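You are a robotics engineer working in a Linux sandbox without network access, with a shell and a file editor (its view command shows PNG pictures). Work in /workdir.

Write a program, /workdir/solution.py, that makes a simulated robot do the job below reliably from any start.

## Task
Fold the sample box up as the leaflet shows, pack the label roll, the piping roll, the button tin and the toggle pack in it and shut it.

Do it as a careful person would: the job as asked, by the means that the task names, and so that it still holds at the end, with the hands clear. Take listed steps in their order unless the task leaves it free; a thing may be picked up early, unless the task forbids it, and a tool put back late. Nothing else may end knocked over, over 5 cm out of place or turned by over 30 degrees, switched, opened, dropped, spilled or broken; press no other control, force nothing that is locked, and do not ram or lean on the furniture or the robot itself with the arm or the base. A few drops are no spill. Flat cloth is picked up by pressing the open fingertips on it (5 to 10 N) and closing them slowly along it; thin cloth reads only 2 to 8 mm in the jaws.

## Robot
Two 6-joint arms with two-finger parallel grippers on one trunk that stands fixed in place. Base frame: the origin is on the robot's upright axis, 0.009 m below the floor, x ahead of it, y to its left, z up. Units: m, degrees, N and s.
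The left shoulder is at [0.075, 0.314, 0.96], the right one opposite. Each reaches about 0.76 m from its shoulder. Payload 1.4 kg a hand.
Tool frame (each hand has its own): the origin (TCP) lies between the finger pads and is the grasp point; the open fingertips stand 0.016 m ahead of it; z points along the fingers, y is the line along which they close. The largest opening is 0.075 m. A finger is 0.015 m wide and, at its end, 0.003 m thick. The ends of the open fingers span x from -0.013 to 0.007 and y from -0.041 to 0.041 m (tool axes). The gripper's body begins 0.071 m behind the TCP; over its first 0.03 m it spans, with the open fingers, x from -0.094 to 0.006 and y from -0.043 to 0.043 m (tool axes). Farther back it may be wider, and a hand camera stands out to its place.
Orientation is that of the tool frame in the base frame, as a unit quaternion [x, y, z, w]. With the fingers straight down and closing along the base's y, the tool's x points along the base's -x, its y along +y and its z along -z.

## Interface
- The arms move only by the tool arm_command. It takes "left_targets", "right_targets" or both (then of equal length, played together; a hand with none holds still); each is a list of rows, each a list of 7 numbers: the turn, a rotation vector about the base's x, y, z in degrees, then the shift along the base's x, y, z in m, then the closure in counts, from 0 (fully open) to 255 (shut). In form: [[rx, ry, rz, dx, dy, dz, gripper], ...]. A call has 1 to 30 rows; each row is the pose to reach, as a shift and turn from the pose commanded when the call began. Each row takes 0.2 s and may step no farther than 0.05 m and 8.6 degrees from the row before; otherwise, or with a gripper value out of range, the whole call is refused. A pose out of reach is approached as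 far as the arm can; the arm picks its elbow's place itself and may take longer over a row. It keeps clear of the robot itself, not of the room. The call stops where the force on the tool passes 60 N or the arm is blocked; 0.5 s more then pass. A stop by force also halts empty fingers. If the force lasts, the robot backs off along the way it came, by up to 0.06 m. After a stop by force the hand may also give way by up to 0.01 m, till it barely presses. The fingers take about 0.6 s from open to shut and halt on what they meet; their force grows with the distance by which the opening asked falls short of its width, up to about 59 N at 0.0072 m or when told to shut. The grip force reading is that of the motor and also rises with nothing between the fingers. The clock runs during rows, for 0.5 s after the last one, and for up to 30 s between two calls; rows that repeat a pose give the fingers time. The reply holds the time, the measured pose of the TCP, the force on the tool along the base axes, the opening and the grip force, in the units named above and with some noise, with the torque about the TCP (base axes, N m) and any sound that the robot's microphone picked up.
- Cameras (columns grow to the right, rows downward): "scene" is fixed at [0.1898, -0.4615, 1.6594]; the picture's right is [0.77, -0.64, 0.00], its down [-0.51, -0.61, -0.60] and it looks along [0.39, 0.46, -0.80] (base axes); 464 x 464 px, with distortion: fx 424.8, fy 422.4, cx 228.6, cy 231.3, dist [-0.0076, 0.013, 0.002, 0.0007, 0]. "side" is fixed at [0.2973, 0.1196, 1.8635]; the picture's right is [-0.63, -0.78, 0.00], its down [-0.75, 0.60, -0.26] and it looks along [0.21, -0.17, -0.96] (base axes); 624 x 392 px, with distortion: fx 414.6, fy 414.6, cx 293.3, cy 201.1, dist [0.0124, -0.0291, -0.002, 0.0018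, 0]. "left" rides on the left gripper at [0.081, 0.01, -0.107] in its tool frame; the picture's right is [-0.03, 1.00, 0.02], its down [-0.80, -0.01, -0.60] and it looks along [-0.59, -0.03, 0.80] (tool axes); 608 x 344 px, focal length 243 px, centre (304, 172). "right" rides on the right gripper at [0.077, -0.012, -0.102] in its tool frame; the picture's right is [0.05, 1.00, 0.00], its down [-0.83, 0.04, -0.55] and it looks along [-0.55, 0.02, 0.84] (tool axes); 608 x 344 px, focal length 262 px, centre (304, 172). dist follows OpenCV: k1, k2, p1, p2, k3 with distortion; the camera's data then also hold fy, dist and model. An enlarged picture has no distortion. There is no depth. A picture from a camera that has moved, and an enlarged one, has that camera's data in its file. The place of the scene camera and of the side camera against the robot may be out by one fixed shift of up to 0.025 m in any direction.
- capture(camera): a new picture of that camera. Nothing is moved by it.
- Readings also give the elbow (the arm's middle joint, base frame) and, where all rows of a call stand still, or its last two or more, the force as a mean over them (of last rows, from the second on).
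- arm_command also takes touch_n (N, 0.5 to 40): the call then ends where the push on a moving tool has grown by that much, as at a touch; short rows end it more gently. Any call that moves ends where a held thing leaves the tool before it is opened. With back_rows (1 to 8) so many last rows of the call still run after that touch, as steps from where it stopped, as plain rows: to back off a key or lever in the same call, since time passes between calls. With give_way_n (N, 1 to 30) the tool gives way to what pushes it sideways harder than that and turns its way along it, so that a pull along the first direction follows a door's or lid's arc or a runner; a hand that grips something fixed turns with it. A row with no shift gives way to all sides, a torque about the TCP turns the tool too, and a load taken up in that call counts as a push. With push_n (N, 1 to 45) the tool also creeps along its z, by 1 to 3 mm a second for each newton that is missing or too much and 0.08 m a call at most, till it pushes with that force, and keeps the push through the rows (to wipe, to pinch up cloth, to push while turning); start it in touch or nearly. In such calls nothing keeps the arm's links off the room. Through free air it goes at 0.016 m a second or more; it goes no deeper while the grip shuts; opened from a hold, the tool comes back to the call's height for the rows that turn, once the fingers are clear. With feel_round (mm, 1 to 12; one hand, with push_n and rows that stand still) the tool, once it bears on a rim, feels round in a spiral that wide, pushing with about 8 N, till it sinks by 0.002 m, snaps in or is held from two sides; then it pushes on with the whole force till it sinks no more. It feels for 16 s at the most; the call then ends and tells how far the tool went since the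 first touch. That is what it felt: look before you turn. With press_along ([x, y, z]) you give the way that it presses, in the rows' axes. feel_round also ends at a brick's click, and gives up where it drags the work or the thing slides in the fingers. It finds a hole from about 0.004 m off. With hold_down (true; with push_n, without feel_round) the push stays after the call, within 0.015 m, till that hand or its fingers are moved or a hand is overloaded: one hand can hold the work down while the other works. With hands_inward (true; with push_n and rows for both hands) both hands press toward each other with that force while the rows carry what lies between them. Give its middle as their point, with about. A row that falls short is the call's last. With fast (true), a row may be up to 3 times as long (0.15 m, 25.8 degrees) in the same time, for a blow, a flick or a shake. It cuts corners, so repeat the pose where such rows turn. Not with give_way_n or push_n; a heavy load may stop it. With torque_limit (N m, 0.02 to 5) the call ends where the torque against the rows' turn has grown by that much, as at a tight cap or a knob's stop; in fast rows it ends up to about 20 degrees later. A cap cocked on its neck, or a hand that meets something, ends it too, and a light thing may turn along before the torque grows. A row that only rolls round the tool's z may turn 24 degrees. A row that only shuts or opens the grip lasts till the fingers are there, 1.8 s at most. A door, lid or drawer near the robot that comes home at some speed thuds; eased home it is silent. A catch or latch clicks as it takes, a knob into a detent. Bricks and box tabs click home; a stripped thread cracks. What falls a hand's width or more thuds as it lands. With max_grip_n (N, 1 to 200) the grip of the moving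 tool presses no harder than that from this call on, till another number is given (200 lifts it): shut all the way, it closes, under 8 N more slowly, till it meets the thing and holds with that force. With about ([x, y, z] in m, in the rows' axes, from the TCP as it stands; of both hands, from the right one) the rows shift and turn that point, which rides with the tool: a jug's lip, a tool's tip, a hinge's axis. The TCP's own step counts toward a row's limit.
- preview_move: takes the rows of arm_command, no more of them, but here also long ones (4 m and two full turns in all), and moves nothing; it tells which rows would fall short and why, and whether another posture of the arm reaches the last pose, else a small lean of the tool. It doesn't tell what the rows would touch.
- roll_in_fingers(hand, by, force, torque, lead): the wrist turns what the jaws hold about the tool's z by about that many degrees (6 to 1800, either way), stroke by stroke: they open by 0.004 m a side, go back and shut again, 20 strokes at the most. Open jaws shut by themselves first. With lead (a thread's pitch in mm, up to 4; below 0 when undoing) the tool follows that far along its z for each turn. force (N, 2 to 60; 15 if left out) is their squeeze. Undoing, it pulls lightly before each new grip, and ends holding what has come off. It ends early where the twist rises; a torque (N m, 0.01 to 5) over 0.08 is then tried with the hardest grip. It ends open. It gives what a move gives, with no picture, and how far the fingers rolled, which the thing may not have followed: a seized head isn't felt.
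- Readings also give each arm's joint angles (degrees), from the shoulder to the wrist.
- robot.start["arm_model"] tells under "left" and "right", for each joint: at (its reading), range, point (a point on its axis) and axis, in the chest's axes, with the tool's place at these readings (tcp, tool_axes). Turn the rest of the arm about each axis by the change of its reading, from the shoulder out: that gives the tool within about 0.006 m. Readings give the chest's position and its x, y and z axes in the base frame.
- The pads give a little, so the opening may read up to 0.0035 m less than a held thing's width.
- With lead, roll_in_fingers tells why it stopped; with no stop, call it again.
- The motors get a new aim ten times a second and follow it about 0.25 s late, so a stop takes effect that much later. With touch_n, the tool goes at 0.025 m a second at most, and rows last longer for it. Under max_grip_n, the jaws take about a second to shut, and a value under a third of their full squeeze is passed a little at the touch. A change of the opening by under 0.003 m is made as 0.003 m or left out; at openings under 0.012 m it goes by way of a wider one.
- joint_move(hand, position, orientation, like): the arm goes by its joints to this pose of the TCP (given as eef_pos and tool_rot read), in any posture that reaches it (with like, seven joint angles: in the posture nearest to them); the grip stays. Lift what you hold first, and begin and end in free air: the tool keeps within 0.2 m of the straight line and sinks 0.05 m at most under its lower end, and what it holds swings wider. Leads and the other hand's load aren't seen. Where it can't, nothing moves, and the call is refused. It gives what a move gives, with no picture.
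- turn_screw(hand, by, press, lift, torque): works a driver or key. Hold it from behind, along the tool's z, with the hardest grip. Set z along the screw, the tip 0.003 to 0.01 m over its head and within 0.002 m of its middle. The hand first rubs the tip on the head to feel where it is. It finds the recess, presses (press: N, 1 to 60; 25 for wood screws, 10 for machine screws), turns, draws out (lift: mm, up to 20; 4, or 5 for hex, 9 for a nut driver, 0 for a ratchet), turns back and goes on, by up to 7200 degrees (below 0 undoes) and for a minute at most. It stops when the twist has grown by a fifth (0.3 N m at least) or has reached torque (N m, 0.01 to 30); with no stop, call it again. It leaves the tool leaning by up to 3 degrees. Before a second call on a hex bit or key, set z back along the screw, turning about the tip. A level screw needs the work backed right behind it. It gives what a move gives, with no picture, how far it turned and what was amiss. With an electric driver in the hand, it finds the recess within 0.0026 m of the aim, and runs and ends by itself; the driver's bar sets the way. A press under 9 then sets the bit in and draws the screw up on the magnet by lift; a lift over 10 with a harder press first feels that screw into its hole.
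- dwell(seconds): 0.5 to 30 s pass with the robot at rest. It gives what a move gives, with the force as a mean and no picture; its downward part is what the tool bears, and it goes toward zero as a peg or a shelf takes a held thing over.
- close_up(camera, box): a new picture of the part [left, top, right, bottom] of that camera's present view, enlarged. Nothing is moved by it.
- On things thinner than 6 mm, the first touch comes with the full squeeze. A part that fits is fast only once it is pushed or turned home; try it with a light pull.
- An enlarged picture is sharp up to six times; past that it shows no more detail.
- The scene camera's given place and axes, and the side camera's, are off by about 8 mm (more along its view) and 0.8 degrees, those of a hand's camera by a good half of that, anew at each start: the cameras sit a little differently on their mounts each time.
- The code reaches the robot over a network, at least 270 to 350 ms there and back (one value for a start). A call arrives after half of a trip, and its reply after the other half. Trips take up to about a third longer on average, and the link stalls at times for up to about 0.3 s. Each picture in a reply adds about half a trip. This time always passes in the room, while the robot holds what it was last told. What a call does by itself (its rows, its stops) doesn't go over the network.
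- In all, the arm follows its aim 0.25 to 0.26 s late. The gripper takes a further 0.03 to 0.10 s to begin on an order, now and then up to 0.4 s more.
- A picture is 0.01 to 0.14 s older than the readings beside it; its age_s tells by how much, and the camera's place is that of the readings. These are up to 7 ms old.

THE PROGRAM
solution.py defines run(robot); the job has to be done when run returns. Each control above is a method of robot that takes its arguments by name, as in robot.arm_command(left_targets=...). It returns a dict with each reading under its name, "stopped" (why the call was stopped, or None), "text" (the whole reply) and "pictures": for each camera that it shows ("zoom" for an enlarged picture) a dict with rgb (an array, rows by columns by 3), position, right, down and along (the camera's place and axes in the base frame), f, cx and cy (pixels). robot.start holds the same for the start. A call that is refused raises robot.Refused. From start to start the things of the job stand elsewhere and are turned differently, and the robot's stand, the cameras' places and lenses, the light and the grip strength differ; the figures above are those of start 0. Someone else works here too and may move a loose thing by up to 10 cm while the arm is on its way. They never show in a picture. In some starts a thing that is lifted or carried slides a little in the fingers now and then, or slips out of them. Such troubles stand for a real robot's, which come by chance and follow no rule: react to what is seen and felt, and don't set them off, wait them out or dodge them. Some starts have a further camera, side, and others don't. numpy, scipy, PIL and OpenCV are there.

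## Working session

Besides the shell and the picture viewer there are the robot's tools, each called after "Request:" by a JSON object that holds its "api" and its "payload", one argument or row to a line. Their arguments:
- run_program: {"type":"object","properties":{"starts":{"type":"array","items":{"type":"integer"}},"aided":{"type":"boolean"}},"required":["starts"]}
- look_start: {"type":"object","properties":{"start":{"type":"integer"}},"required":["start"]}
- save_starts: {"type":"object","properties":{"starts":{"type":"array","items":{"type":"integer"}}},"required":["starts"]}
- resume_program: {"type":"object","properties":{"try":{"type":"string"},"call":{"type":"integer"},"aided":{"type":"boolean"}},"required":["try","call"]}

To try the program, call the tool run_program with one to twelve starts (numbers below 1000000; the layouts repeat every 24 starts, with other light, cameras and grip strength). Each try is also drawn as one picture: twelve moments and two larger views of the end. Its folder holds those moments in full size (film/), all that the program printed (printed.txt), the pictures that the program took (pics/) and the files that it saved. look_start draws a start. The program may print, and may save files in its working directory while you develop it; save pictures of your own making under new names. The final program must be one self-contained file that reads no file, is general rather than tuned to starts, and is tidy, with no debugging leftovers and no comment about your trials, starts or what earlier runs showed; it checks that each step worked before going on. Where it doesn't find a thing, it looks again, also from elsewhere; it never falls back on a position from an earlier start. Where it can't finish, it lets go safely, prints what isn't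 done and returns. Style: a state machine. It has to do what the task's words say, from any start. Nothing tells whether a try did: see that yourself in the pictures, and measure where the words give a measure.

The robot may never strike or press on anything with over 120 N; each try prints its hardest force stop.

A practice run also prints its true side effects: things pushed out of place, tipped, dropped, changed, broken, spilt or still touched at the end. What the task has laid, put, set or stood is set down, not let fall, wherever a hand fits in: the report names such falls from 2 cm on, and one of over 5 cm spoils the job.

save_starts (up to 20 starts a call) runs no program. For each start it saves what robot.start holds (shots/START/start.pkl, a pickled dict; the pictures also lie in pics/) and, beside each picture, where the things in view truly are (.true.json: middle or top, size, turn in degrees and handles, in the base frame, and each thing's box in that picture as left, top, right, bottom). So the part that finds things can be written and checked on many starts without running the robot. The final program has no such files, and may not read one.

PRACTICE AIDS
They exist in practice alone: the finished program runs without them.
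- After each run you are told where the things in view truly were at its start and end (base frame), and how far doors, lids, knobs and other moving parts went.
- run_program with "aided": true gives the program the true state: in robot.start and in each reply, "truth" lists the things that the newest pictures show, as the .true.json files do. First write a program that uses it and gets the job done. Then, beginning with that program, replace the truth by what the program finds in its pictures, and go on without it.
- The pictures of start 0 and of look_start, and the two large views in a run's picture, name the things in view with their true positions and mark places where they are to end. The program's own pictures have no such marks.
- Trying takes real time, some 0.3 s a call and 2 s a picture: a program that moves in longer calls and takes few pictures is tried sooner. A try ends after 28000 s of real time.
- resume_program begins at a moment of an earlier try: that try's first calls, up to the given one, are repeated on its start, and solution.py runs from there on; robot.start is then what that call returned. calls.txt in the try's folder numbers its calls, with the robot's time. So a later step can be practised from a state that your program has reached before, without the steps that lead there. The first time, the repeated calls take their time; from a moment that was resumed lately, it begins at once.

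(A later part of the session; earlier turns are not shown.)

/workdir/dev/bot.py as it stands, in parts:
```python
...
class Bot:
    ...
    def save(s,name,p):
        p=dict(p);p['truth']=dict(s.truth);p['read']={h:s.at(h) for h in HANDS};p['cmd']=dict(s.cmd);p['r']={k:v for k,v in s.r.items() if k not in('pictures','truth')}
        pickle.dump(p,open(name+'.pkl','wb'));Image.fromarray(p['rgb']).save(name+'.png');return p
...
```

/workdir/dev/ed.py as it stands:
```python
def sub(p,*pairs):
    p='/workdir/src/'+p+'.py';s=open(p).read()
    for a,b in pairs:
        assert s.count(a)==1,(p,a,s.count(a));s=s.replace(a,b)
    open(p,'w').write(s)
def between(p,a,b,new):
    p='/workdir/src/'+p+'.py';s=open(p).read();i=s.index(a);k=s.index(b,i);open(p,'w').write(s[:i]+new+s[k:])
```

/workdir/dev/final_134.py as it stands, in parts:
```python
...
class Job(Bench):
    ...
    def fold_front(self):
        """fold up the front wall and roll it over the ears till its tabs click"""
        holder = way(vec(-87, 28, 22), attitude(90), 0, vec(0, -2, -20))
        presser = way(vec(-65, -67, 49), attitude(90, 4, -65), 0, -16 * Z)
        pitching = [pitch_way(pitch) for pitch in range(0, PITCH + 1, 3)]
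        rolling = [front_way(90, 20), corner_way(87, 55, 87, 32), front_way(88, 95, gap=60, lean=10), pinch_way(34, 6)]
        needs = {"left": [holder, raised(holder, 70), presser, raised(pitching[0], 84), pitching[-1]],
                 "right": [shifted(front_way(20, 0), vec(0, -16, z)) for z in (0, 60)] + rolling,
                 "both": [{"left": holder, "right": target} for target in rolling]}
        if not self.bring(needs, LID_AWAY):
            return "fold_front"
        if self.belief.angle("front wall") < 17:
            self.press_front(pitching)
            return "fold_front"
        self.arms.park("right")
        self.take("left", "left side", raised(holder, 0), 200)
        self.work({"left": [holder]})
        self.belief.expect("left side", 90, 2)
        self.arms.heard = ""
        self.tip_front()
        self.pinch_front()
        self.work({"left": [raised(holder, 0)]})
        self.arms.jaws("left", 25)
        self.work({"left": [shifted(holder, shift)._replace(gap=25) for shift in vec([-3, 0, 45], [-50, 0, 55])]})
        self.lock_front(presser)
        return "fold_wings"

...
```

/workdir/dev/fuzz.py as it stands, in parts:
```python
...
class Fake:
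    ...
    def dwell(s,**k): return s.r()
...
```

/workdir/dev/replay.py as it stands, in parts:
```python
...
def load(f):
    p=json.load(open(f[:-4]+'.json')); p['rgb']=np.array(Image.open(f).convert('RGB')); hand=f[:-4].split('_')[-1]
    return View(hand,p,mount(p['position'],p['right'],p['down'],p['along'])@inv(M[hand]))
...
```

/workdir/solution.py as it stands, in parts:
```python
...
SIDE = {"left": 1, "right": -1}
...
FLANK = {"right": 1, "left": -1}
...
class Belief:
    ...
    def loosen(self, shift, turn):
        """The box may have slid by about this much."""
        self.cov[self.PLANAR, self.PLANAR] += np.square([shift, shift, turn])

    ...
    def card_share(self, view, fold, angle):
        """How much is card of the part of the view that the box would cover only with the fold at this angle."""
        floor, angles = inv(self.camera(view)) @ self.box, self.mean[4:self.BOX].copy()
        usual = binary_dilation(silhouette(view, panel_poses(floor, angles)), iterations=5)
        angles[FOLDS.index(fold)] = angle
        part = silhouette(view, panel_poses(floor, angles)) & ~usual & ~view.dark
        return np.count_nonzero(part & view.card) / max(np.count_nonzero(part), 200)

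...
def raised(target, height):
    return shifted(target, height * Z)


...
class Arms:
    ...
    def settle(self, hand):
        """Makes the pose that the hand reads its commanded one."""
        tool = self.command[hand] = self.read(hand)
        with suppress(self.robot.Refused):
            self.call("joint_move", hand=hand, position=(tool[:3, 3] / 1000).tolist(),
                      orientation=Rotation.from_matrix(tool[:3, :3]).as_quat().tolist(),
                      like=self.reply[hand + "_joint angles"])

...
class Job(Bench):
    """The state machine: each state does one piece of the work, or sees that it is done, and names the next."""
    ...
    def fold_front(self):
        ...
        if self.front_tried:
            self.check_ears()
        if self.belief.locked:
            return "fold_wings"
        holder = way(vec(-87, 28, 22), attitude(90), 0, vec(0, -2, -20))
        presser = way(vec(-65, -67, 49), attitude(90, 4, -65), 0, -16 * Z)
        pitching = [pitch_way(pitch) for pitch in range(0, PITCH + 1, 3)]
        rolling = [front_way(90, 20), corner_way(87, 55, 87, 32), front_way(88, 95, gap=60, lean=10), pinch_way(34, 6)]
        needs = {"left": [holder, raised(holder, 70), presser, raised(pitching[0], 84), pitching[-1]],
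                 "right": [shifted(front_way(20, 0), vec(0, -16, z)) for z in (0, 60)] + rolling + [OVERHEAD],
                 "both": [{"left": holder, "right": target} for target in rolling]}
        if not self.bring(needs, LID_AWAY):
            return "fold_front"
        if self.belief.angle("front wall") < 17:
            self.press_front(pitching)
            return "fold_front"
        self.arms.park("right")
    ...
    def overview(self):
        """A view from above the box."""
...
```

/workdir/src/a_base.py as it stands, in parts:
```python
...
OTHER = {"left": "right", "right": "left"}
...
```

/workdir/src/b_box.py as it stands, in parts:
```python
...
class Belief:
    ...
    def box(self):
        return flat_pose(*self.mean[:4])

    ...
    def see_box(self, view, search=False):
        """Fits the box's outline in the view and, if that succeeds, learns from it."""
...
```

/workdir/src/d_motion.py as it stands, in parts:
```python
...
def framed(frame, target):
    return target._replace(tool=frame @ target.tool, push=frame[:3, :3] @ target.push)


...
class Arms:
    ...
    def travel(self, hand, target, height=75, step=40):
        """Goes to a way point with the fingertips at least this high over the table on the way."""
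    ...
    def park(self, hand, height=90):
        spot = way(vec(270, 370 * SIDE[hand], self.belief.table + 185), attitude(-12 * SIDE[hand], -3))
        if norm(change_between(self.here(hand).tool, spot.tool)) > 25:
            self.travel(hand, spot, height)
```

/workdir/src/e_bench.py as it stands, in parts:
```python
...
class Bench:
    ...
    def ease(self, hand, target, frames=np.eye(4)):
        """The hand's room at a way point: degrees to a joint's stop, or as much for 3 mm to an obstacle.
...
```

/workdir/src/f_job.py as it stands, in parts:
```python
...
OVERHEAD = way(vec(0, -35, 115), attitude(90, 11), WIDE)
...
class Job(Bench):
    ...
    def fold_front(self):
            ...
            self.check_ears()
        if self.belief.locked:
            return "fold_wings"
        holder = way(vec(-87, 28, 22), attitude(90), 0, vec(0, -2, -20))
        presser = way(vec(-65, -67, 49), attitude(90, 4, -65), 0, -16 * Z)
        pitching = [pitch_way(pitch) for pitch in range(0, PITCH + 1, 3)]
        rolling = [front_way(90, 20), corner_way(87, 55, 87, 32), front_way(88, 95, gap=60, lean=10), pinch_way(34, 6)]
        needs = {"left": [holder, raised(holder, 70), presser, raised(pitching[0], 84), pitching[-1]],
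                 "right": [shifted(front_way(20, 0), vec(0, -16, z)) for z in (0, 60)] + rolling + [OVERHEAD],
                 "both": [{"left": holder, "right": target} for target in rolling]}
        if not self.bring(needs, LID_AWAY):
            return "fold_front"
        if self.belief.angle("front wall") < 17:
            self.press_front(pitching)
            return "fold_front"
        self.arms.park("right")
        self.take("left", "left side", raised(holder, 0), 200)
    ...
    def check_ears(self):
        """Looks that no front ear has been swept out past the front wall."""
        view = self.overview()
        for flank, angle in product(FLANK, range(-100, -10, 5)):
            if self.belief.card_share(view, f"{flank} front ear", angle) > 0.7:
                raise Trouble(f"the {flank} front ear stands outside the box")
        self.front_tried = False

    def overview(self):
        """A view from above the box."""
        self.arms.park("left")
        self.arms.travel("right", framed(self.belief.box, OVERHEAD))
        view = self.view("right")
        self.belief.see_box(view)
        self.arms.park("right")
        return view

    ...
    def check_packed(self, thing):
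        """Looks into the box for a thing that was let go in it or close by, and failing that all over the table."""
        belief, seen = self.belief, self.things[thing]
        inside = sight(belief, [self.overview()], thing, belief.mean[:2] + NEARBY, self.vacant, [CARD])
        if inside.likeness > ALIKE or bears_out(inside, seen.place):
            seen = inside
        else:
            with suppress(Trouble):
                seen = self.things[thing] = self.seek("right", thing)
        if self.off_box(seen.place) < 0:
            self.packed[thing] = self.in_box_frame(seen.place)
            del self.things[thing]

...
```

```bash
cd /workdir && ./build final && cat >> solution.py <<'EOF'
def run(robot):
    import pickle
    from PIL import Image
    out,desk=pickle.load(open('/workdir/dev/ear_state.pkl','rb'))
    if 'left_eef_pos' not in robot.start: robot.start.update(robot.dwell(seconds=.5))
    job=Job(robot); job.belief.__dict__.update(out[285 if robot.start['clock']<1000 else 439]); job.desk=object.__new__(Desk); job.desk.__dict__.update(desk)
    job.calibrated=set(SIDE)
    for h in SIDE: job.arms.settle(h)
    job.belief.loosen(3,2)
    v=job.overview(); Image.fromarray(v.rgb.astype(np.uint8)).save('over.png')
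    for fl in FLANK: print(fl,np.round([100*job.belief.card_share(v,fl+' front ear',a) for a in range(-100,-10,5)]).astype(int).tolist())
EOF
```

```text
(no output)
```

Request:
{"api": "resume_program", "payload": {
  "try": "136_start4023",
  "call": 439,
  "aided": true
}}

```text
start 4023: the program ran to its end; ended at 1185 s after 6 calls; force stops 0; side effects: none; picture: runs/141_start4023/film.png
truly, at the start (base frame, m): sample box middle [0.412, -0.092, 0.743], turned -107.0 degrees; label roll middle [0.37, 0.152, 0.751]; sample box inside top [0.413, -0.093, 0.745], turned -107.0 degrees; piping roll middle [0.351, -0.339, 0.751]; button tin middle [0.464, -0.282, 0.751], turned -98.0 degrees; toggle pack middle [0.433, 0.093, 0.751], turned 139.0 degrees; sample box left front ear middle [0.351, 0.041, 0.743], turned to -0.0 degrees (shut 90.0, open 0.0); sample box right side middle [0.379, -0.198, 0.743], turned to 0.0 degrees (shut 90.0, open 0.0); sample box right front ear middle [0.286, -0.169, 0.743], turned to -0.0 degrees (shut 90.0, open 0.0); sample box right back ear middle [0.47, -0.225, 0.743], turned to 0.0 degrees (shut 90.0, open 0.0); sample box left side middle [0.444, 0.013, 0.743], turned to 0.0 degrees (shut 90.0, open 0.0); sample box inner wall middle [0.27, -0.048, 0.743], turned to 0.0 degrees (shut 90.0, open 0.0); sample box wall top middle [0.295, -0.056, 0.743], turned to -0.0 degrees (shut 90.0, open 0.0); sample box front wall middle [0.321, -0.064, 0.743], turned to -0.0 degrees (shut 90.0, open 0.0); sample box back wall middle [0.503, -0.121, 0.743], turned to -0.0 degrees (shut 90.0, open 0.0); sample box right lid wing middle [0.562, -0.243, 0.743], turned to 0.0 degrees (shut 90.0, open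 0.0)
truly, at the end (base frame, m): sample box middle [0.435, 0.084, 0.743], turned -91.0 degrees; sample box inside top [0.437, 0.084, 0.745], turned -91.0 degrees; piping roll middle [0.351, -0.339, 0.751]; button tin middle [0.369, -0.26, 0.751], turned -98.0 degrees; toggle pack middle [0.472, 0.354, 0.751], turned -172.0 degrees; sample box left front ear middle [0.368, 0.144, 0.767], turned to 89.6 degrees (shut 90.0, open 0.0); sample box left side middle [0.438, 0.171, 0.767], turned to 89.4 degrees (shut 90.0, open 0.0); sample box wall top middle [0.367, 0.086, 0.791], turned to 85.0 degrees (shut 90.0, open 0.0); sample box front wall middle [0.364, 0.086, 0.767], turned to 89.4 degrees (shut 90.0, open 0.0); sample box inner wall middle [0.371, 0.086, 0.768], turned to 94.1 degrees (shut 90.0, open 0.0); sample box left back ear middle [0.505, 0.143, 0.767], turned to 89.2 degrees (shut 90.0, open 0.0); sample box right front ear middle [0.353, -0.029, 0.764], turned to -66.6 degrees (shut 90.0, open 0.0); sample box back wall middle [0.531, 0.082, 0.743], turned to -0.0 degrees (shut 90.0, open 0.0); sample box right side middle [0.433, -0.004, 0.767], turned to 84.9 degrees (shut 90.0, open 0.0); sample box left lid wing middle [0.626, 0.179, 0.743], turned to 0.2 degrees (shut 90.0, open 0.0); sample box right back ear middle [0.503, 0.02, 0.769], turned to 88.8 degrees (shut 90.0, open 0.0)
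truly, parts that move: sample box left front ear turns from 90 (shut) to 0 (open) degrees: -0 at the start, -0 to 89.8 on the way, 89.6 at the end; sample box right side turns from 90 (shut) to 0 (open) degrees: 0 at the start, 0 to 92.3 on the way, 84.9 at the end; sample box right front ear turns from 90 (shut) to 0 (open) degrees: -0 at the start, -122 to 88.7 on the way, -66.6 at the end; sample box right back ear turns from 90 (shut) to 0 (open) degrees: 0 at the start, 0 to 89.6 on the way, 88.8 at the end; sample box left side turns from 90 (shut) to 0 (open) degrees: 0 at the start, 0 to 92.1 on the way, 89.4 at the end; sample box inner wall turns from 90 (shut) to 0 (open) degrees: 0 at the start, -0.7 to 107.6 on the way, 94.1 at the end; sample box wall top turns from 90 (shut) to 0 (open) degrees: -0 at the start, -0 to 97.7 on the way, 85 at the end; sample box front wall turns from 90 (shut) to 0 (open) degrees: -0 at the start, -0 to 90.4 on the way, 89.4 at the end
right [33, 40, 49, 58, 68, 75, 87, 99, 100, 100, 100, 98, 96, 94, 91, 88, 85, 82]
left [3, 2, 2, 2, 2, 1, 1, 1, 1, 1, 1, 1, 1, 1, 1, 1, 1, 1]
```

View /workdir/runs/141_start4023/over.png

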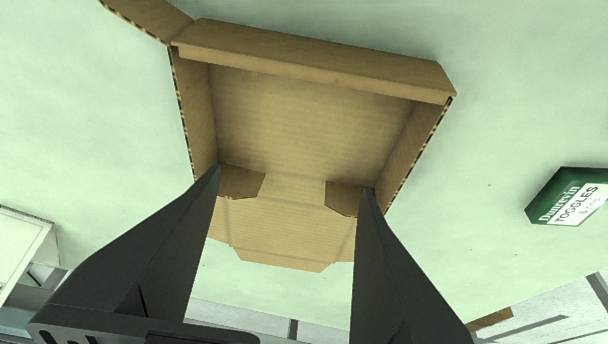

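```bash
cd /workdir && sed -i 's/range(-100, -10, 5)/range(-100, -20, 5)/; s/front ear", angle) > 0.7:/front ear", angle) > 0.8:/' src/f_job.py && ./build final && awk 'length>120' solution.py; wc solution.py; cat dev/fuzz2.py; sed -n 1,200p dev/fuzz.py | cut -c1-260
```

```text
  2023  12235 102554 solution.py
# real layouts, noisy shoves/carries, up to fold_ears (or given state): python3 dev/fuzz2.py N layouts [until]
import sys; sys.path.insert(0,'/workdir/dev')
from fuzz import *
for n,sd in (('shove',vec(10,10,5)),('carry',vec(4,4,2)),('crease',vec(3,3,1.5))):
    def wrap_(n=n,sd=sd,f=getattr(Job,n)):
        def g(s,*a):
            p=s.belief.mean[[0,1,3]].copy();r=f(s,*a)
            if n=='carry':
                q=s.belief.mean[[0,1,3]];i=norm(a[0]-q,axis=1).argmin();s.belief.mean[[0,1,3]]+=np.clip(a[0][max(0,i-6)]-q,[-4,-4,-2],[4,4,2])
            s.belief.mean[[0,1,3]]+=W.rng.normal(size=3)*sd*(W.noise if n=='carry' else 1);W.log.append('%s%s'%(n,p));return r
        setattr(Job,n,g)
    wrap_()
fs={int(f.split('start')[1][:-4])%24:f for f in sorted(glob.glob('/tmp/fz_*.pkl'))}
goal=sys.argv[3] if sys.argv[3:] else 'fold_ears'
def one(a):
    k,seed=a;W.rng=np.random.default_rng(seed);W.log=[];W.fault=-1;W.noise=.1+.9*(seed%2)
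    j,state,W.true=pickle.loads(pickle.load(open(fs[k],'rb'))[0])
    j.moved_from=[];j.desk.table=j.desk.table+W.rng.normal(size=3)*[6,6,1]
    for h in SIDE: j.belief.mean[j.belief.arm[h][:6]]+=.5*W.rng.normal(size=6)
    j.belief.mean[[0,1,3]]+=W.rng.normal(size=3)*[4,4,1]
    end=play(j,state,lambda s:s==goal)
    return k,seed,end in(goal,None),W.log
if __name__=='__main__':
    R={}
    for k,seed,ok,log in Pool(2).imap(one,list(product(map(int,sys.argv[2].split(',')),range(int(sys.argv[1]))))):
        R.setdefault(k,[]).append('%d+%d%s'%(sum(l.startswith('shove') for l in log),sum(l.startswith('carry') for l in log),''.join(l[:14] for l in log if l[0]=='!')) if ok else 'X')
        if not ok: print(k,seed,*log[:6],'...',*log[-3:],flush=True)
    for k in R: print(k,*R[k])
# kinematic stand-in robot + fake vision, with injected faults: python3 dev/fuzz.py cache | pack N | any N
import sys,pickle,glob,copy,traceback,os; sys.path.insert(0,'/workdir')
import solution as S
from solution import *
from multiprocessing import Pool
np.set_printoptions(precision=0,suppress=True,linewidth=200)
def stack():
    f=sys._getframe(1);out=[]
    while f: out.append(f.f_code.co_name);f=f.f_back
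    return out
class W: true={};rng=None;fault=-1;move=0;slip=0;log=[];job=None;held={}
class Fake:
    Refused=KeyError
    def __init__(s):
        s.T={h:way(vec(270,370*SIDE[h],930),attitude(0)).tool for h in SIDE};s.g={h:75 for h in SIDE};s.start=s.r();s.held={}
    def r(s):
        d=dict(text='heard: click, click',stopped=None)
        for h in SIDE: d.update({h+'_eef_pos':s.T[h][:3,3]/1000,h+'_tool_rot':Rotation.from_matrix(s.T[h][:3,:3]).as_quat(),h+'_finger_gap':s.g[h]/1000,h+'_joint angles':0})
        return d
    def arm_command(s,**k):
        w=stack();j=W.job;a=j.arms
        for h in SIDE:
            if h+'_targets' not in k: continue
            was=apply(j.belief.true_pose(h,s.T[h]),TIP)[:2]
            s.T[h]=a.aim[h].tool;tip=apply(j.belief.true_pose(h,s.T[h]),TIP)[:2]
            if 'pick' in w and 'jaws' in w:
                for t,p in W.true.items():
                    if norm(p[0]-tip)<15: s.held[h]=t
            if h in s.held:
                t=s.held[h];W.true[t]=tip,bearing(*s.T[h][:2,0])
                if 'convey' in w and W.rng.random()<W.slip:
                    W.true[t]=was+W.rng.random()*(tip-was)+W.rng.normal(size=2)*10,W.rng.uniform(0,360);del s.held[h];W.log.append('slip %s'%W.true[t][0])
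                elif a.aim[h].gap>46: del s.held[h]
            s.g[h]=max(a.aim[h].gap,45 if h in s.held or 'crease' in w else 3)
        W.fault-=1
        if W.fault==0: W.log.append('fault@'+'<'.join([n for n in w if hasattr(Job,n) and n!='work'][:2]));raise Trouble('injected')
        return s.r()
    def dwell(s,**k): return s.r()
    joint_move=dwell
def fake_sight(b,views,thing,places,allowed=lambda p:True,grounds=None):
    p,yaw=W.true[thing];lo,hi=places[0,0],places[-1,-1]
    if (p>lo).all() and (p<hi).all() and np.all(allowed(p[None])):
        off=norm(p-W.job.things[thing].place)
        return Sighting(.45 if 'find' in stack()[:3] and off>25 and W.rng.random()<.6 else .8,p,yaw)
    return Sighting(.2,(lo+hi)/2,0)
S.sight=fake_sight
Bench.view=lambda s,h:None
def see(s,*a,**k): s.cov*=.01;return True
Belief.see_box=see
_find=Bench.find
def find(s,hand,thing):
    if W.rng.random()<W.move:
        for _ in range(30):
            p=W.true[thing][0]+turned(vec(W.rng.uniform(30,100),0),W.rng.uniform(0,360))
            if min(s.desk.support(p),s.desk.clearance(p),s.off_box(p),s.apart(p,thing))>35 and norm(p-SHOULDER[hand][:2])<640:
                W.true[thing]=p,W.true[thing][1]+W.rng.uniform(-20,20);W.log.append('moved %s'%p);break
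    return _find(s,hand,thing)
Bench.find=find
def play(j,state,until,keep=None):
    j.__dict__.setdefault('moved_from',[]);W.job=j;rounds,troubles,upset=Counter(),Counter(),False
    while state and not until(state) and rounds[state]<MOST_ROUNDS and troubles[state]<MOST_TROUBLES:
        rounds[state]+=1
        if keep is not None: keep.append(pickle.dumps((j,state,W.true)))
        try:
            if upset: j.recover()
            state,upset=getattr(j,state)(),False
        except Trouble as e:
            troubles[state]+=1;upset=True
            if str(e)!='injected' and 'slipped' not in str(e):
                m='!%s@%s'%(str(e)[4:28],'>'.join(t.name for t in traceback.extract_tb(e.__traceback__)[1:] if t.name not in('go','commands_for','work')))
                if m not in W.log: W.log.append(m)
    return state
def cache(f):
    b,d,th,_=pickle.load(open(f,'rb'));j=Job(Fake());j.belief=j.arms.belief=b;j.desk=d;j.things=th;j.calibrated=set(SIDE)
    W.rng=np.random.default_rng(1);W.log=[];W.true={t:(s.place,s.yaw) for t,s in th.items()};keep=[]
    end=play(j,'clear_table',lambda s:False,keep);pickle.dump(keep,open(f.replace('sv_','fz_'),'wb'));return f,end,W.log
def trial(arg):
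    mode,seed=arg;W.rng=rng=np.random.default_rng(seed);W.log=[];f=rng.choice(sorted(glob.glob('/tmp/fz_*.pkl')))
    keep=[pickle.loads(k) for k in pickle.load(open(f,'rb'))]
    if mode=='any': j,state,W.true=keep[rng.integers(len(keep))];W.fault=rng.integers(1,60 if state=='fold_front' else 25)
    elif mode in('new','whole'):
        j,state,_=keep[0];b=j.belief;c=b.mean[:2].copy();d,a=rng.uniform(-1,1,2)*[30,50],rng.uniform(-8,8)
        mv=lambda p:c+d+turned(p-c,a)
        if rng.random()<.4: b.mean[:2]+=turned(vec(0,118),b.mean[3]);b.mean[3]+=180
        b.mean[:2]=mv(b.mean[:2]);b.mean[3]+=a+rng.uniform(-4,4)
        j.desk.table,j.desk.stand=(vec(*mv(v[:2]),v[2]+a) for v in(j.desk.table,j.desk.stand))
        j.things={t:Sighting(.8,mv(p),rng.uniform(0,360)) for t,p in zip(THINGS,rng.permutation([s.place for s in j.things.values()]))}
        W.true={t:(s.place,s.yaw) for t,s in j.things.items()}
        if max(min(norm(s.place-h[:2]) for h in SHOULDER.values()) for s in j.things.values())>650: return seed,f,'ok',['!skipped']
        until=lambda s:mode=='new' and s=='fold_ears'
        try: end=play(j,state,until)
        except Exception: return seed,f[8:-4],'CRASH',traceback.format_exc()[-500:]
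        far=['%s r%.0f'%(t[:3],r) for t,s in j.things.items() for r in [min(norm(s.place-h[:2]) for h in SHOULDER.values())] if r>480]
        return seed,f[8:-4],'ok' if end is None or until(end) else 'STUCK',W.log+['%s %s %s'%(end,b.mean[[0,1,3]],far)]
    else: j,state,W.true=[k for k in keep if k[1]==mode and not k[0].packed and len(k[0].things)==4][-2 if mode=='pack' else 0];W.move,W.slip=.4,.06
    for h in SIDE: j.belief.mean[j.belief.arm[h][:6]]+=.7*rng.normal(size=6)
    first=STATES.index(state);count=[0]
    def until(s):
        count[0]+=W.fault<=0
        return STATES.index(s)>first and W.fault<=0 or mode=='any' and count[0]>3 and not any(l[0]=='!' for l in W.log)
    try: end=play(j,state,until)
    except Exception: return seed,f[8:-4],'CRASH',traceback.format_exc()[-500:]
    return seed,f[8:-4],'ok' if end is None or until(end) else 'STUCK',W.log
if __name__=='__main__':
    if sys.argv[1]=='cache':
        fs={int(f.split('start')[1][:-4])%24:f for f in sorted(glob.glob('/tmp/sv_*.pkl'))}
        for r in Pool(2).imap(cache,fs.values()):
            if r[1] or r[2]: print(*r,flush=True)
        print(len(fs),'layouts')
    else:
        tally=Counter();a=int(sys.argv[3]) if sys.argv[3:] else 0
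        for r in Pool(2).imap(trial,[(sys.argv[1],s) for s in range(a,a+int(sys.argv[2]))]):
            tally[r[2]]+=1
            if r[2]!='ok': print(*r[:3],r[3] if r[2]=='CRASH' else r[3][-3:],flush=True)
            else: tally.update(l for l in r[3] if l[0]=='!')
        print(*tally.most_common(),sep='\n')
```

```bash
cd /workdir && export OMP_NUM_THREADS=1 && sed -i "s/^Belief.see_box=see/Belief.see_box=see;Belief.card_share=lambda *a:0/; s/j.__dict__.setdefault('moved_from',\[\]);/j.__dict__.setdefault('moved_from',[]);j.__dict__.setdefault('front_tried',False);/" dev/fuzz.py && cat > /tmp/st.py <<'EOF'
import sys; sys.path.insert(0,'/workdir/dev')
from fuzz import *
for f in sorted(glob.glob('/tmp/fz_*.pkl')):
    keep=[pickle.loads(k) for k in pickle.load(open(f,'rb'))]
    j=[k for k in keep if k[1]=='fold_wings'][0][0]
    print(int(f.split('start')[1][:-4])%24,j.belief.mean[[0,1,3]],'%.0f'%j.ease('right',OVERHEAD,j.belief.box),end=' | ')
EOF
python3 /tmp/st.py; echo; time python3 dev/fuzz.py cache; python3 /tmp/st.py
```

```text
9 [424.  18. -76.] 18 | 7 [ 446.  104. -434.] -37 | 8 [425.  13. -77.] 21 | 11 [424.  21. 284.] 18 | 6 [414.  41. -97.] 13 | 10 [425.  19. -76.] 19 | 0 [424.  11. -77.] 19 | 1 [424.  10. -77.] 20 | 2 [416.  39. -97.] 13 | 3 [424.  19. -76.] 19 | 4 [416.  39. -97.] 14 | 5 [415.  41. -97.] 13 | 12 [427.  53. 278.] 10 | 13 [417.  37. -98.] 14 | 14 [415.  38. -98.] 14 | 15 [415.  41. -97.] 13 | 16 [442. 118. -76.] -43 | 17 [438. 123. -77.] -46 | 18 [424.  16. -77.] 19 | 19 [424.  10. 283.] 20 | 20 [425.  20. -76.] 19 | 21 [415.  45. -97.] 13 | 22 [424.  16. 283.] 20 | 23 [441.  87. -76.] -25 | 
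/tmp/sv_116_start55.pkl fold_front ['!right hand cannot reach @fold_front>pinch_front']
24 layouts
9 [424.  18. -76.] 18 | 
real	3m38.352s
user	6m55.872s
sys	0m11.254s
Traceback (most recent call last):
  File "/tmp/st.py", line 5, in <module>
    j=[k for k in keep if k[1]=='fold_wings'][0][0]
      ~~~~~~~~~~~~~~~~~~~~~~~~~~~~~~~~~~~~~~~^^^
IndexError: list index out of range
```

```bash
cd /workdir && export OMP_NUM_THREADS=1 && cat > /tmp/e2.py <<'EOF'
import sys; sys.path[:0]=['dev']
from ed import *
sub('f_job',(''' + rolling + [OVERHEAD],''',''' + rolling,'''),
('''        view = self.overview()
        for flank''','''        view = self.overview(max(SIDE, key=lambda hand: self.ease(hand, OVERHEAD, self.belief.box)))
        for flank'''),
('''    def overview(self):
        """A view from above the box."""
        self.arms.park("left")
        self.arms.travel("right", framed(self.belief.box, OVERHEAD))
        view = self.view("right")
        self.belief.see_box(view)
        self.arms.park("right")
''','''    def overview(self, hand):
        """A view from above the box."""
        self.arms.park(OTHER[hand])
        self.arms.travel(hand, framed(self.belief.box, OVERHEAD))
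        view = self.view(hand)
        self.belief.see_box(view)
        self.arms.park(hand)
'''),
('''[self.overview()]''','''[self.overview("right")]'''))
EOF
python3 /tmp/e2.py; ./build final; sed -i "s/'%.0f'%j.ease('right',OVERHEAD,j.belief.box)/*['%.0f'%j.ease(h,OVERHEAD,j.belief.box) for h in SIDE]/" /tmp/st.py; python3 dev/fuzz.py cache; python3 /tmp/st.py
```

```text
24 layouts
9 [424.  18. -76.] 22 18 | 7 [ 446.  104. -434.] 33 -37 | 8 [425.  13. -77.] 22 21 | 11 [424.  21. 284.] 23 18 | 6 [414.  41. -97.] 33 13 | 10 [425.  19. -76.] 23 19 | 0 [424.  11. -77.] 20 19 | 1 [424.  10. -77.] 21 20 | 2 [416.  39. -97.] 32 13 | 3 [424.  19. -76.] 24 19 | 4 [416.  39. -97.] 33 14 | 5 [415.  41. -97.] 33 13 | 12 [427.  53. 278.] 31 10 | 13 [417.  37. -98.] 32 14 | 14 [415.  38. -98.] 32 14 | 15 [415.  41. -97.] 32 13 | 16 [442. 118. -76.] 37 -43 | 17 [438. 123. -77.] 38 -46 | 18 [424.  16. -77.] 22 19 | 19 [424.  10. 283.] 20 20 | 20 [425.  20. -76.] 23 19 | 21 [415.  45. -97.] 34 13 | 22 [424.  16. 283.] 23 20 | 23 [441.  87. -76.] 31 -25 | 0 [424.  15. -77.] 21 18 | 15 [415.  41. -97.] 33 13 | 
```

```bash
cd /workdir && export OMP_NUM_THREADS=1 && cat > /tmp/e3.py <<'EOF'
import sys; sys.path[:0]=['dev']
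from ed import *
sub('f_job',('''self.overview(max(SIDE, key=lambda hand: self.ease(hand, OVERHEAD, self.belief.box)))''','''self.overview("left")'''),
('''raised(pitching[0], 84), pitching[-1]],''','''raised(pitching[0], 84), pitching[-1], OVERHEAD],'''))
EOF
python3 /tmp/e3.py; ./build final; awk 'length>120' solution.py; python3 dev/fuzz.py cache; python3 /tmp/st.py | cut -c1-700; cp solution.py dev/final_142.py
```

```text
24 layouts
9 [424.  18. -76.] 22 18 | 7 [ 446.  104. -434.] 33 -37 | 8 [425.  13. -77.] 22 21 | 11 [424.  21. 284.] 23 18 | 6 [414.  41. -97.] 33 13 | 10 [425.  19. -76.] 23 19 | 0 [424.  11. -77.] 20 19 | 1 [424.  10. -77.] 21 20 | 2 [416.  39. -97.] 32 13 | 3 [424.  19. -76.] 24 19 | 4 [416.  39. -97.] 33 14 | 5 [415.  41. -97.] 33 13 | 12 [427.  53. 278.] 31 10 | 13 [417.  37. -98.] 32 14 | 14 [415.  38. -98.] 32 14 | 15 [415.  41. -97.] 32 13 | 16 [442. 118. -76.] 37 -43 | 17 [438. 123. -77.] 38 -46 | 18 [424.  16. -77.] 22 19 | 19 [424.  10. 283.] 20 20 | 20 [425.  20. -76.] 23 19 | 21 [415.  45. -97.] 34 13 | 22 [424.  16. 283.] 23 20 | 23 [441.  87. -76.] 31 -25 | 0 [424.  15. -77.] 21 18 | 15 [
```

Request:
{"api": "run_program", "payload": {
  "starts": [5017,5019,5022,5023,5024,5025,5026,5027,5031,5032,5033,5039]
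}}

```text
start 5017: the program ran to its end; ended at 1763 s after 622 calls; force stops 0; side effects: none; picture: runs/142_start5017/film.png
truly, at the start (base frame, m): sample box middle [0.499, 0.02, 0.744], turned 130.0 degrees; label roll middle [0.508, -0.382, 0.753]; sample box inside top [0.498, 0.019, 0.746], turned 130.0 degrees; piping roll middle [0.294, 0.119, 0.752]; button tin middle [0.308, -0.298, 0.753], turned -124.0 degrees; toggle pack middle [0.474, 0.223, 0.753], turned 146.0 degrees; sample box left lid wing middle [0.42, -0.177, 0.744], turned to 0.0 degrees (shut 90.0, open 0.0); sample box lid flap middle [0.292, -0.154, 0.744], turned to 0.0 degrees (shut 90.0, open 0.0); sample box lid middle [0.358, -0.099, 0.744], turned to 0.0 degrees (shut 90.0, open 0.0); sample box left back ear middle [0.498, -0.125, 0.744], turned to 0.0 degrees (shut 90.0, open 0.0); sample box back wall middle [0.427, -0.041, 0.744], turned to -0.0 degrees (shut 90.0, open 0.0); sample box right lid wing middle [0.291, -0.025, 0.744], turned to 0.0 degrees (shut 90.0, open 0.0); sample box right back ear middle [0.356, 0.043, 0.744], turned to 0.0 degrees (shut 90.0, open 0.0); sample box right side middle [0.428, 0.104, 0.744], turned to 0.0 degrees (shut 90.0, open 0.0); sample box left side middle [0.57, -0.064, 0.744], turned to 0.0 degrees (shut 90.0, open 0.0); sample box right front ear middle [0.503, 0.167, 0.744], turned to -0.0 degrees (shut 90.0, open 0.0)
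truly, at the end (base frame, m): sample box middle [0.399, -0.06, 0.744], turned 0.0 degrees; sample box inside top [0.399, -0.059, 0.746], turned 0.0 degrees; piping roll middle [0.43, -0.027, 0.755]; button tin middle [0.437, -0.079, 0.756], turned -34.0 degrees; sample box left front ear middle [0.342, -0.129, 0.768], turned to 89.6 degrees (shut 90.0, open 0.0); sample box wall top middle [0.399, -0.129, 0.792], turned to 85.5 degrees (shut 90.0, open 0.0); sample box front wall middle [0.399, -0.132, 0.768], turned to 89.4 degrees (shut 90.0, open 0.0); sample box inner wall middle [0.399, -0.125, 0.769], turned to 93.6 degrees (shut 90.0, open 0.0); sample box lid flap middle [0.399, -0.121, 0.768], turned to 85.5 degrees (shut 90.0, open 0.0); sample box left side middle [0.312, -0.061, 0.768], turned to 89.6 degrees (shut 90.0, open 0.0); sample box left lid wing middle [0.319, -0.056, 0.772], turned to 98.9 degrees (shut 90.0, open 0.0); sample box lid middle [0.399, -0.053, 0.789], turned to 94.1 degrees (shut 90.0, open 0.0); sample box left back ear middle [0.338, 0.008, 0.768], turned to 89.4 degrees (shut 90.0, open 0.0); sample box right lid wing middle [0.478, -0.055, 0.772], turned to 99.3 degrees (shut 90.0, open 0.0); sample box right side middle [0.485, -0.06, 0.768], turned to 90.5 degrees (shut 90.0, open 0.0); sample box back wall middle [0.398, 0.012, 0.768], turned to 87.5 degrees (shut 90.0, open 0.0)
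truly, parts that move: sample box left lid wing turns from 90 (shut) to 0 (open) degrees: 0 at the start, 0 to 168 on the way, 98.9 at the end; sample box lid flap turns from 90 (shut) to 0 (open) degrees: 0 at the start, 0 to 113.5 on the way, 85.5 at the end; sample box lid turns from 90 (shut) to 0 (open) degrees: 0 at the start, -0.1 to 94.1 on the way, 94.1 at the end; sample box left back ear turns from 90 (shut) to 0 (open) degrees: 0 at the start, -14.6 to 154.1 on the way, 89.4 at the end; sample box back wall turns from 90 (shut) to 0 (open) degrees: -0 at the start, -0.9 to 90.6 on the way, 87.5 at the end; sample box right lid wing turns from 90 (shut) to 0 (open) degrees: 0 at the start, 0 to 168.5 on the way, 99.3 at the end; sample box right back ear turns from 90 (shut) to 0 (open) degrees: 0 at the start, -0.8 to 153.9 on the way, 89.4 at the end; sample box right side turns from 90 (shut) to 0 (open) degrees: 0 at the start, 0 to 134.6 on the way, 90.5 at the end
While trying to pack the things: the toggle pack is not between the fingers.

start 5019: the program ran to its end; ended at 1649 s after 581 calls; force stops 0; side effects: none; picture: runs/142_start5019/film.png
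truly, at the start (base frame, m): sample box middle [0.417, -0.001, 0.735], turned 137.0 degrees; label roll middle [0.392, 0.244, 0.743]; sample box inside top [0.416, -0.002, 0.737], turned 137.0 degrees; piping roll middle [0.238, 0.158, 0.743]; button tin middle [0.611, -0.267, 0.744], turned -94.0 degrees; toggle pack middle [0.538, -0.157, 0.744], turned 81.0 degrees; sample box left lid wing middle [0.36, -0.206, 0.735], turned to 0.0 degrees (shut 90.0, open 0.0); sample box right side middle [0.337, 0.075, 0.735], turned to 0.0 degrees (shut 90.0, open 0.0); sample box lid middle [0.29, -0.136, 0.735], turned to 0.0 degrees (shut 90.0, open 0.0); sample box left back ear middle [0.432, -0.145, 0.735], turned to 0.0 degrees (shut 90.0, open 0.0); sample box right front ear middle [0.404, 0.145, 0.735], turned to -0.0 degrees (shut 90.0, open 0.0); sample box back wall middle [0.352, -0.07, 0.735], turned to -0.0 degrees (shut 90.0, open 0.0); sample box right back ear middle [0.272, 0.006, 0.735], turned to 0.0 degrees (shut 90.0, open 0.0); sample box lid flap middle [0.231, -0.198, 0.735], turned to 0.0 degrees (shut 90.0, open 0.0); sample box front wall middle [0.483, 0.068, 0.735], turned to -0.0 degrees (shut 90.0, open 0.0); sample box left side middle [0.497, -0.077, 0.735], turned to 0.0 degrees (shut 90.0, open 0.0)
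truly, at the end (base frame, m): sample box middle [0.396, -0.048, 0.735], turned 0.0 degrees; label roll middle [0.424, -0.012, 0.746]; sample box inside top [0.396, -0.046, 0.737], turned 0.0 degrees; piping roll middle [0.353, -0.018, 0.746]; toggle pack middle [0.428, -0.072, 0.747], turned 180.0 degrees; sample box left front ear middle [0.338, -0.116, 0.759], turned to 89.6 degrees (shut 90.0, open 0.0); sample box wall top middle [0.396, -0.117, 0.782], turned to 86.4 degrees (shut 90.0, open 0.0); sample box front wall middle [0.396, -0.12, 0.759], turned to 89.4 degrees (shut 90.0, open 0.0); sample box inner wall middle [0.396, -0.113, 0.759], turned to 92.7 degrees (shut 90.0, open 0.0); sample box lid flap middle [0.396, -0.108, 0.763], turned to 87.1 degrees (shut 90.0, open 0.0); sample box right front ear middle [0.453, -0.117, 0.759], turned to 89.6 degrees (shut 90.0, open 0.0); sample box left side middle [0.309, -0.048, 0.759], turned to 89.6 degrees (shut 90.0, open 0.0); sample box left lid wing middle [0.316, -0.043, 0.765], turned to 95.5 degrees (shut 90.0, open 0.0); sample box lid middle [0.396, -0.041, 0.782], turned to 92.4 degrees (shut 90.0, open 0.0); sample box left back ear middle [0.336, 0.021, 0.759], turned to 89.5 degrees (shut 90.0, open 0.0); sample box back wall middle [0.396, 0.025, 0.759], turned to 87.3 degrees (shut 90.0, open 0.0)
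truly, parts that move: sample box left lid wing turns from 90 (shut) to 0 (open) degrees: 0 at the start, 0 to 162 on the way, 95.5 at the end; sample box right side turns from 90 (shut) to 0 (open) degrees: 0 at the start, 0 to 133.7 on the way, 89.9 at the end; sample box lid turns from 90 (shut) to 0 (open) degrees: 0 at the start, -0.2 to 92.4 on the way, 92.4 at the end; sample box left back ear turns from 90 (shut) to 0 (open) degrees: 0 at the start, -10.6 to 153.2 on the way, 89.5 at the end; sample box right front ear turns from 90 (shut) to 0 (open) degrees: -0 at the start, -0.2 to 149.1 on the way, 89.6 at the end; sample box back wall turns from 90 (shut) to 0 (open) degrees: -0 at the start, -0.9 to 90.6 on the way, 87.3 at the end; sample box right back ear turns from 90 (shut) to 0 (open) degrees: 0 at the start, -0.2 to 154.8 on the way, 89.4 at the end; sample box lid flap turns from 90 (shut) to 0 (open) degrees: 0 at the start, 0 to 118.8 on the way, 87.1 at the end

start 5022: the program ran to its end; ended at 1670 s after 580 calls; force stops 0; side effects: none; picture: runs/142_start5022/film.png
truly, at the start (base frame, m): sample box middle [0.48, -0.082, 0.746], turned -54.0 degrees; label roll middle [0.549, -0.304, 0.754]; sample box inside top [0.481, -0.081, 0.747], turned -54.0 degrees; piping roll middle [0.63, 0.171, 0.753]; button tin middle [0.373, 0.173, 0.753], turned 82.0 degrees; toggle pack middle [0.402, -0.308, 0.754], turned -110.0 degrees; sample box inner wall middle [0.36, -0.17, 0.746], turned to 0.0 degrees (shut 90.0, open 0.0); sample box wall top middle [0.381, -0.154, 0.746], turned to -0.0 degrees (shut 90.0, open 0.0); sample box front wall middle [0.403, -0.139, 0.746], turned to -0.0 degrees (shut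 90.0, open 0.0); sample box right front ear middle [0.466, -0.229, 0.746], turned to -0.0 degrees (shut 90.0, open 0.0); sample box left front ear middle [0.336, -0.051, 0.746], turned to -0.0 degrees (shut 90.0, open 0.0); sample box right side middle [0.545, -0.171, 0.746], turned to 0.0 degrees (shut 90.0, open 0.0); sample box left side middle [0.415, 0.007, 0.746], turned to 0.0 degrees (shut 90.0, open 0.0); sample box back wall middle [0.557, -0.026, 0.746], turned to -0.0 degrees (shut 90.0, open 0.0); sample box right back ear middle [0.621, -0.115, 0.746], turned to 0.0 degrees (shut 90.0, open 0.0); sample box left back ear middle [0.492, 0.062, 0.746], turned to 0.0 degrees (shut 90.0, open 0.0)
truly, at the end (base frame, m): sample box middle [0.412, -0.056, 0.746], turned 0.0 degrees; label roll middle [0.378, -0.073, 0.757]; sample box inside top [0.412, -0.054, 0.747], turned 0.0 degrees; piping roll middle [0.452, -0.02, 0.756]; button tin middle [0.373, -0.024, 0.756], turned 11.0 degrees; sample box left front ear middle [0.355, -0.124, 0.769], turned to 89.6 degrees (shut 90.0, open 0.0); sample box wall top middle [0.412, -0.124, 0.793], turned to 83.8 degrees (shut 90.0, open 0.0); sample box front wall middle [0.412, -0.128, 0.769], turned to 89.4 degrees (shut 90.0, open 0.0); sample box inner wall middle [0.412, -0.121, 0.77], turned to 95.3 degrees (shut 90.0, open 0.0); sample box lid flap middle [0.412, -0.116, 0.773], turned to 86.7 degrees (shut 90.0, open 0.0); sample box right front ear middle [0.469, -0.124, 0.769], turned to 89.6 degrees (shut 90.0, open 0.0); sample box left side middle [0.325, -0.056, 0.769], turned to 89.6 degrees (shut 90.0, open 0.0); sample box left lid wing middle [0.333, -0.052, 0.775], turned to 99.7 degrees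 (shut 90.0, open 0.0); sample box lid middle [0.412, -0.049, 0.792], turned to 93.0 degrees (shut 90.0, open 0.0); sample box left back ear middle [0.352, 0.013, 0.769], turned to 89.4 degrees (shut 90.0, open 0.0); sample box back wall middle [0.412, 0.017, 0.769], turned to 87.4 degrees (shut 90.0, open 0.0)
truly, parts that move: sample box inner wall turns from 90 (shut) to 0 (open) degrees: 0 at the start, 0 to 109.8 on the way, 95.3 at the end; sample box wall top turns from 90 (shut) to 0 (open) degrees: -0 at the start, -0 to 97.5 on the way, 83.8 at the end; sample box front wall turns from 90 (shut) to 0 (open) degrees: -0 at the start, -0 to 91.2 on the way, 89.4 at the end; sample box right front ear turns from 90 (shut) to 0 (open) degrees: -0 at the start, -15.9 to 147.3 on the way, 89.6 at the end; sample box left front ear turns from 90 (shut) to 0 (open) degrees: -0 at the start, -12.8 to 147.8 on the way, 89.6 at the end; sample box right side turns from 90 (shut) to 0 (open) degrees: 0 at the start, 0 to 141.8 on the way, 90.2 at the end; sample box left side turns from 90 (shut) to 0 (open) degrees: 0 at the start, 0 to 140.6 on the way, 89.6 at the end; sample box back wall turns from 90 (shut) to 0 (open) degrees: -0 at the start, -1.1 to 90.6 on the way, 87.4 at the end

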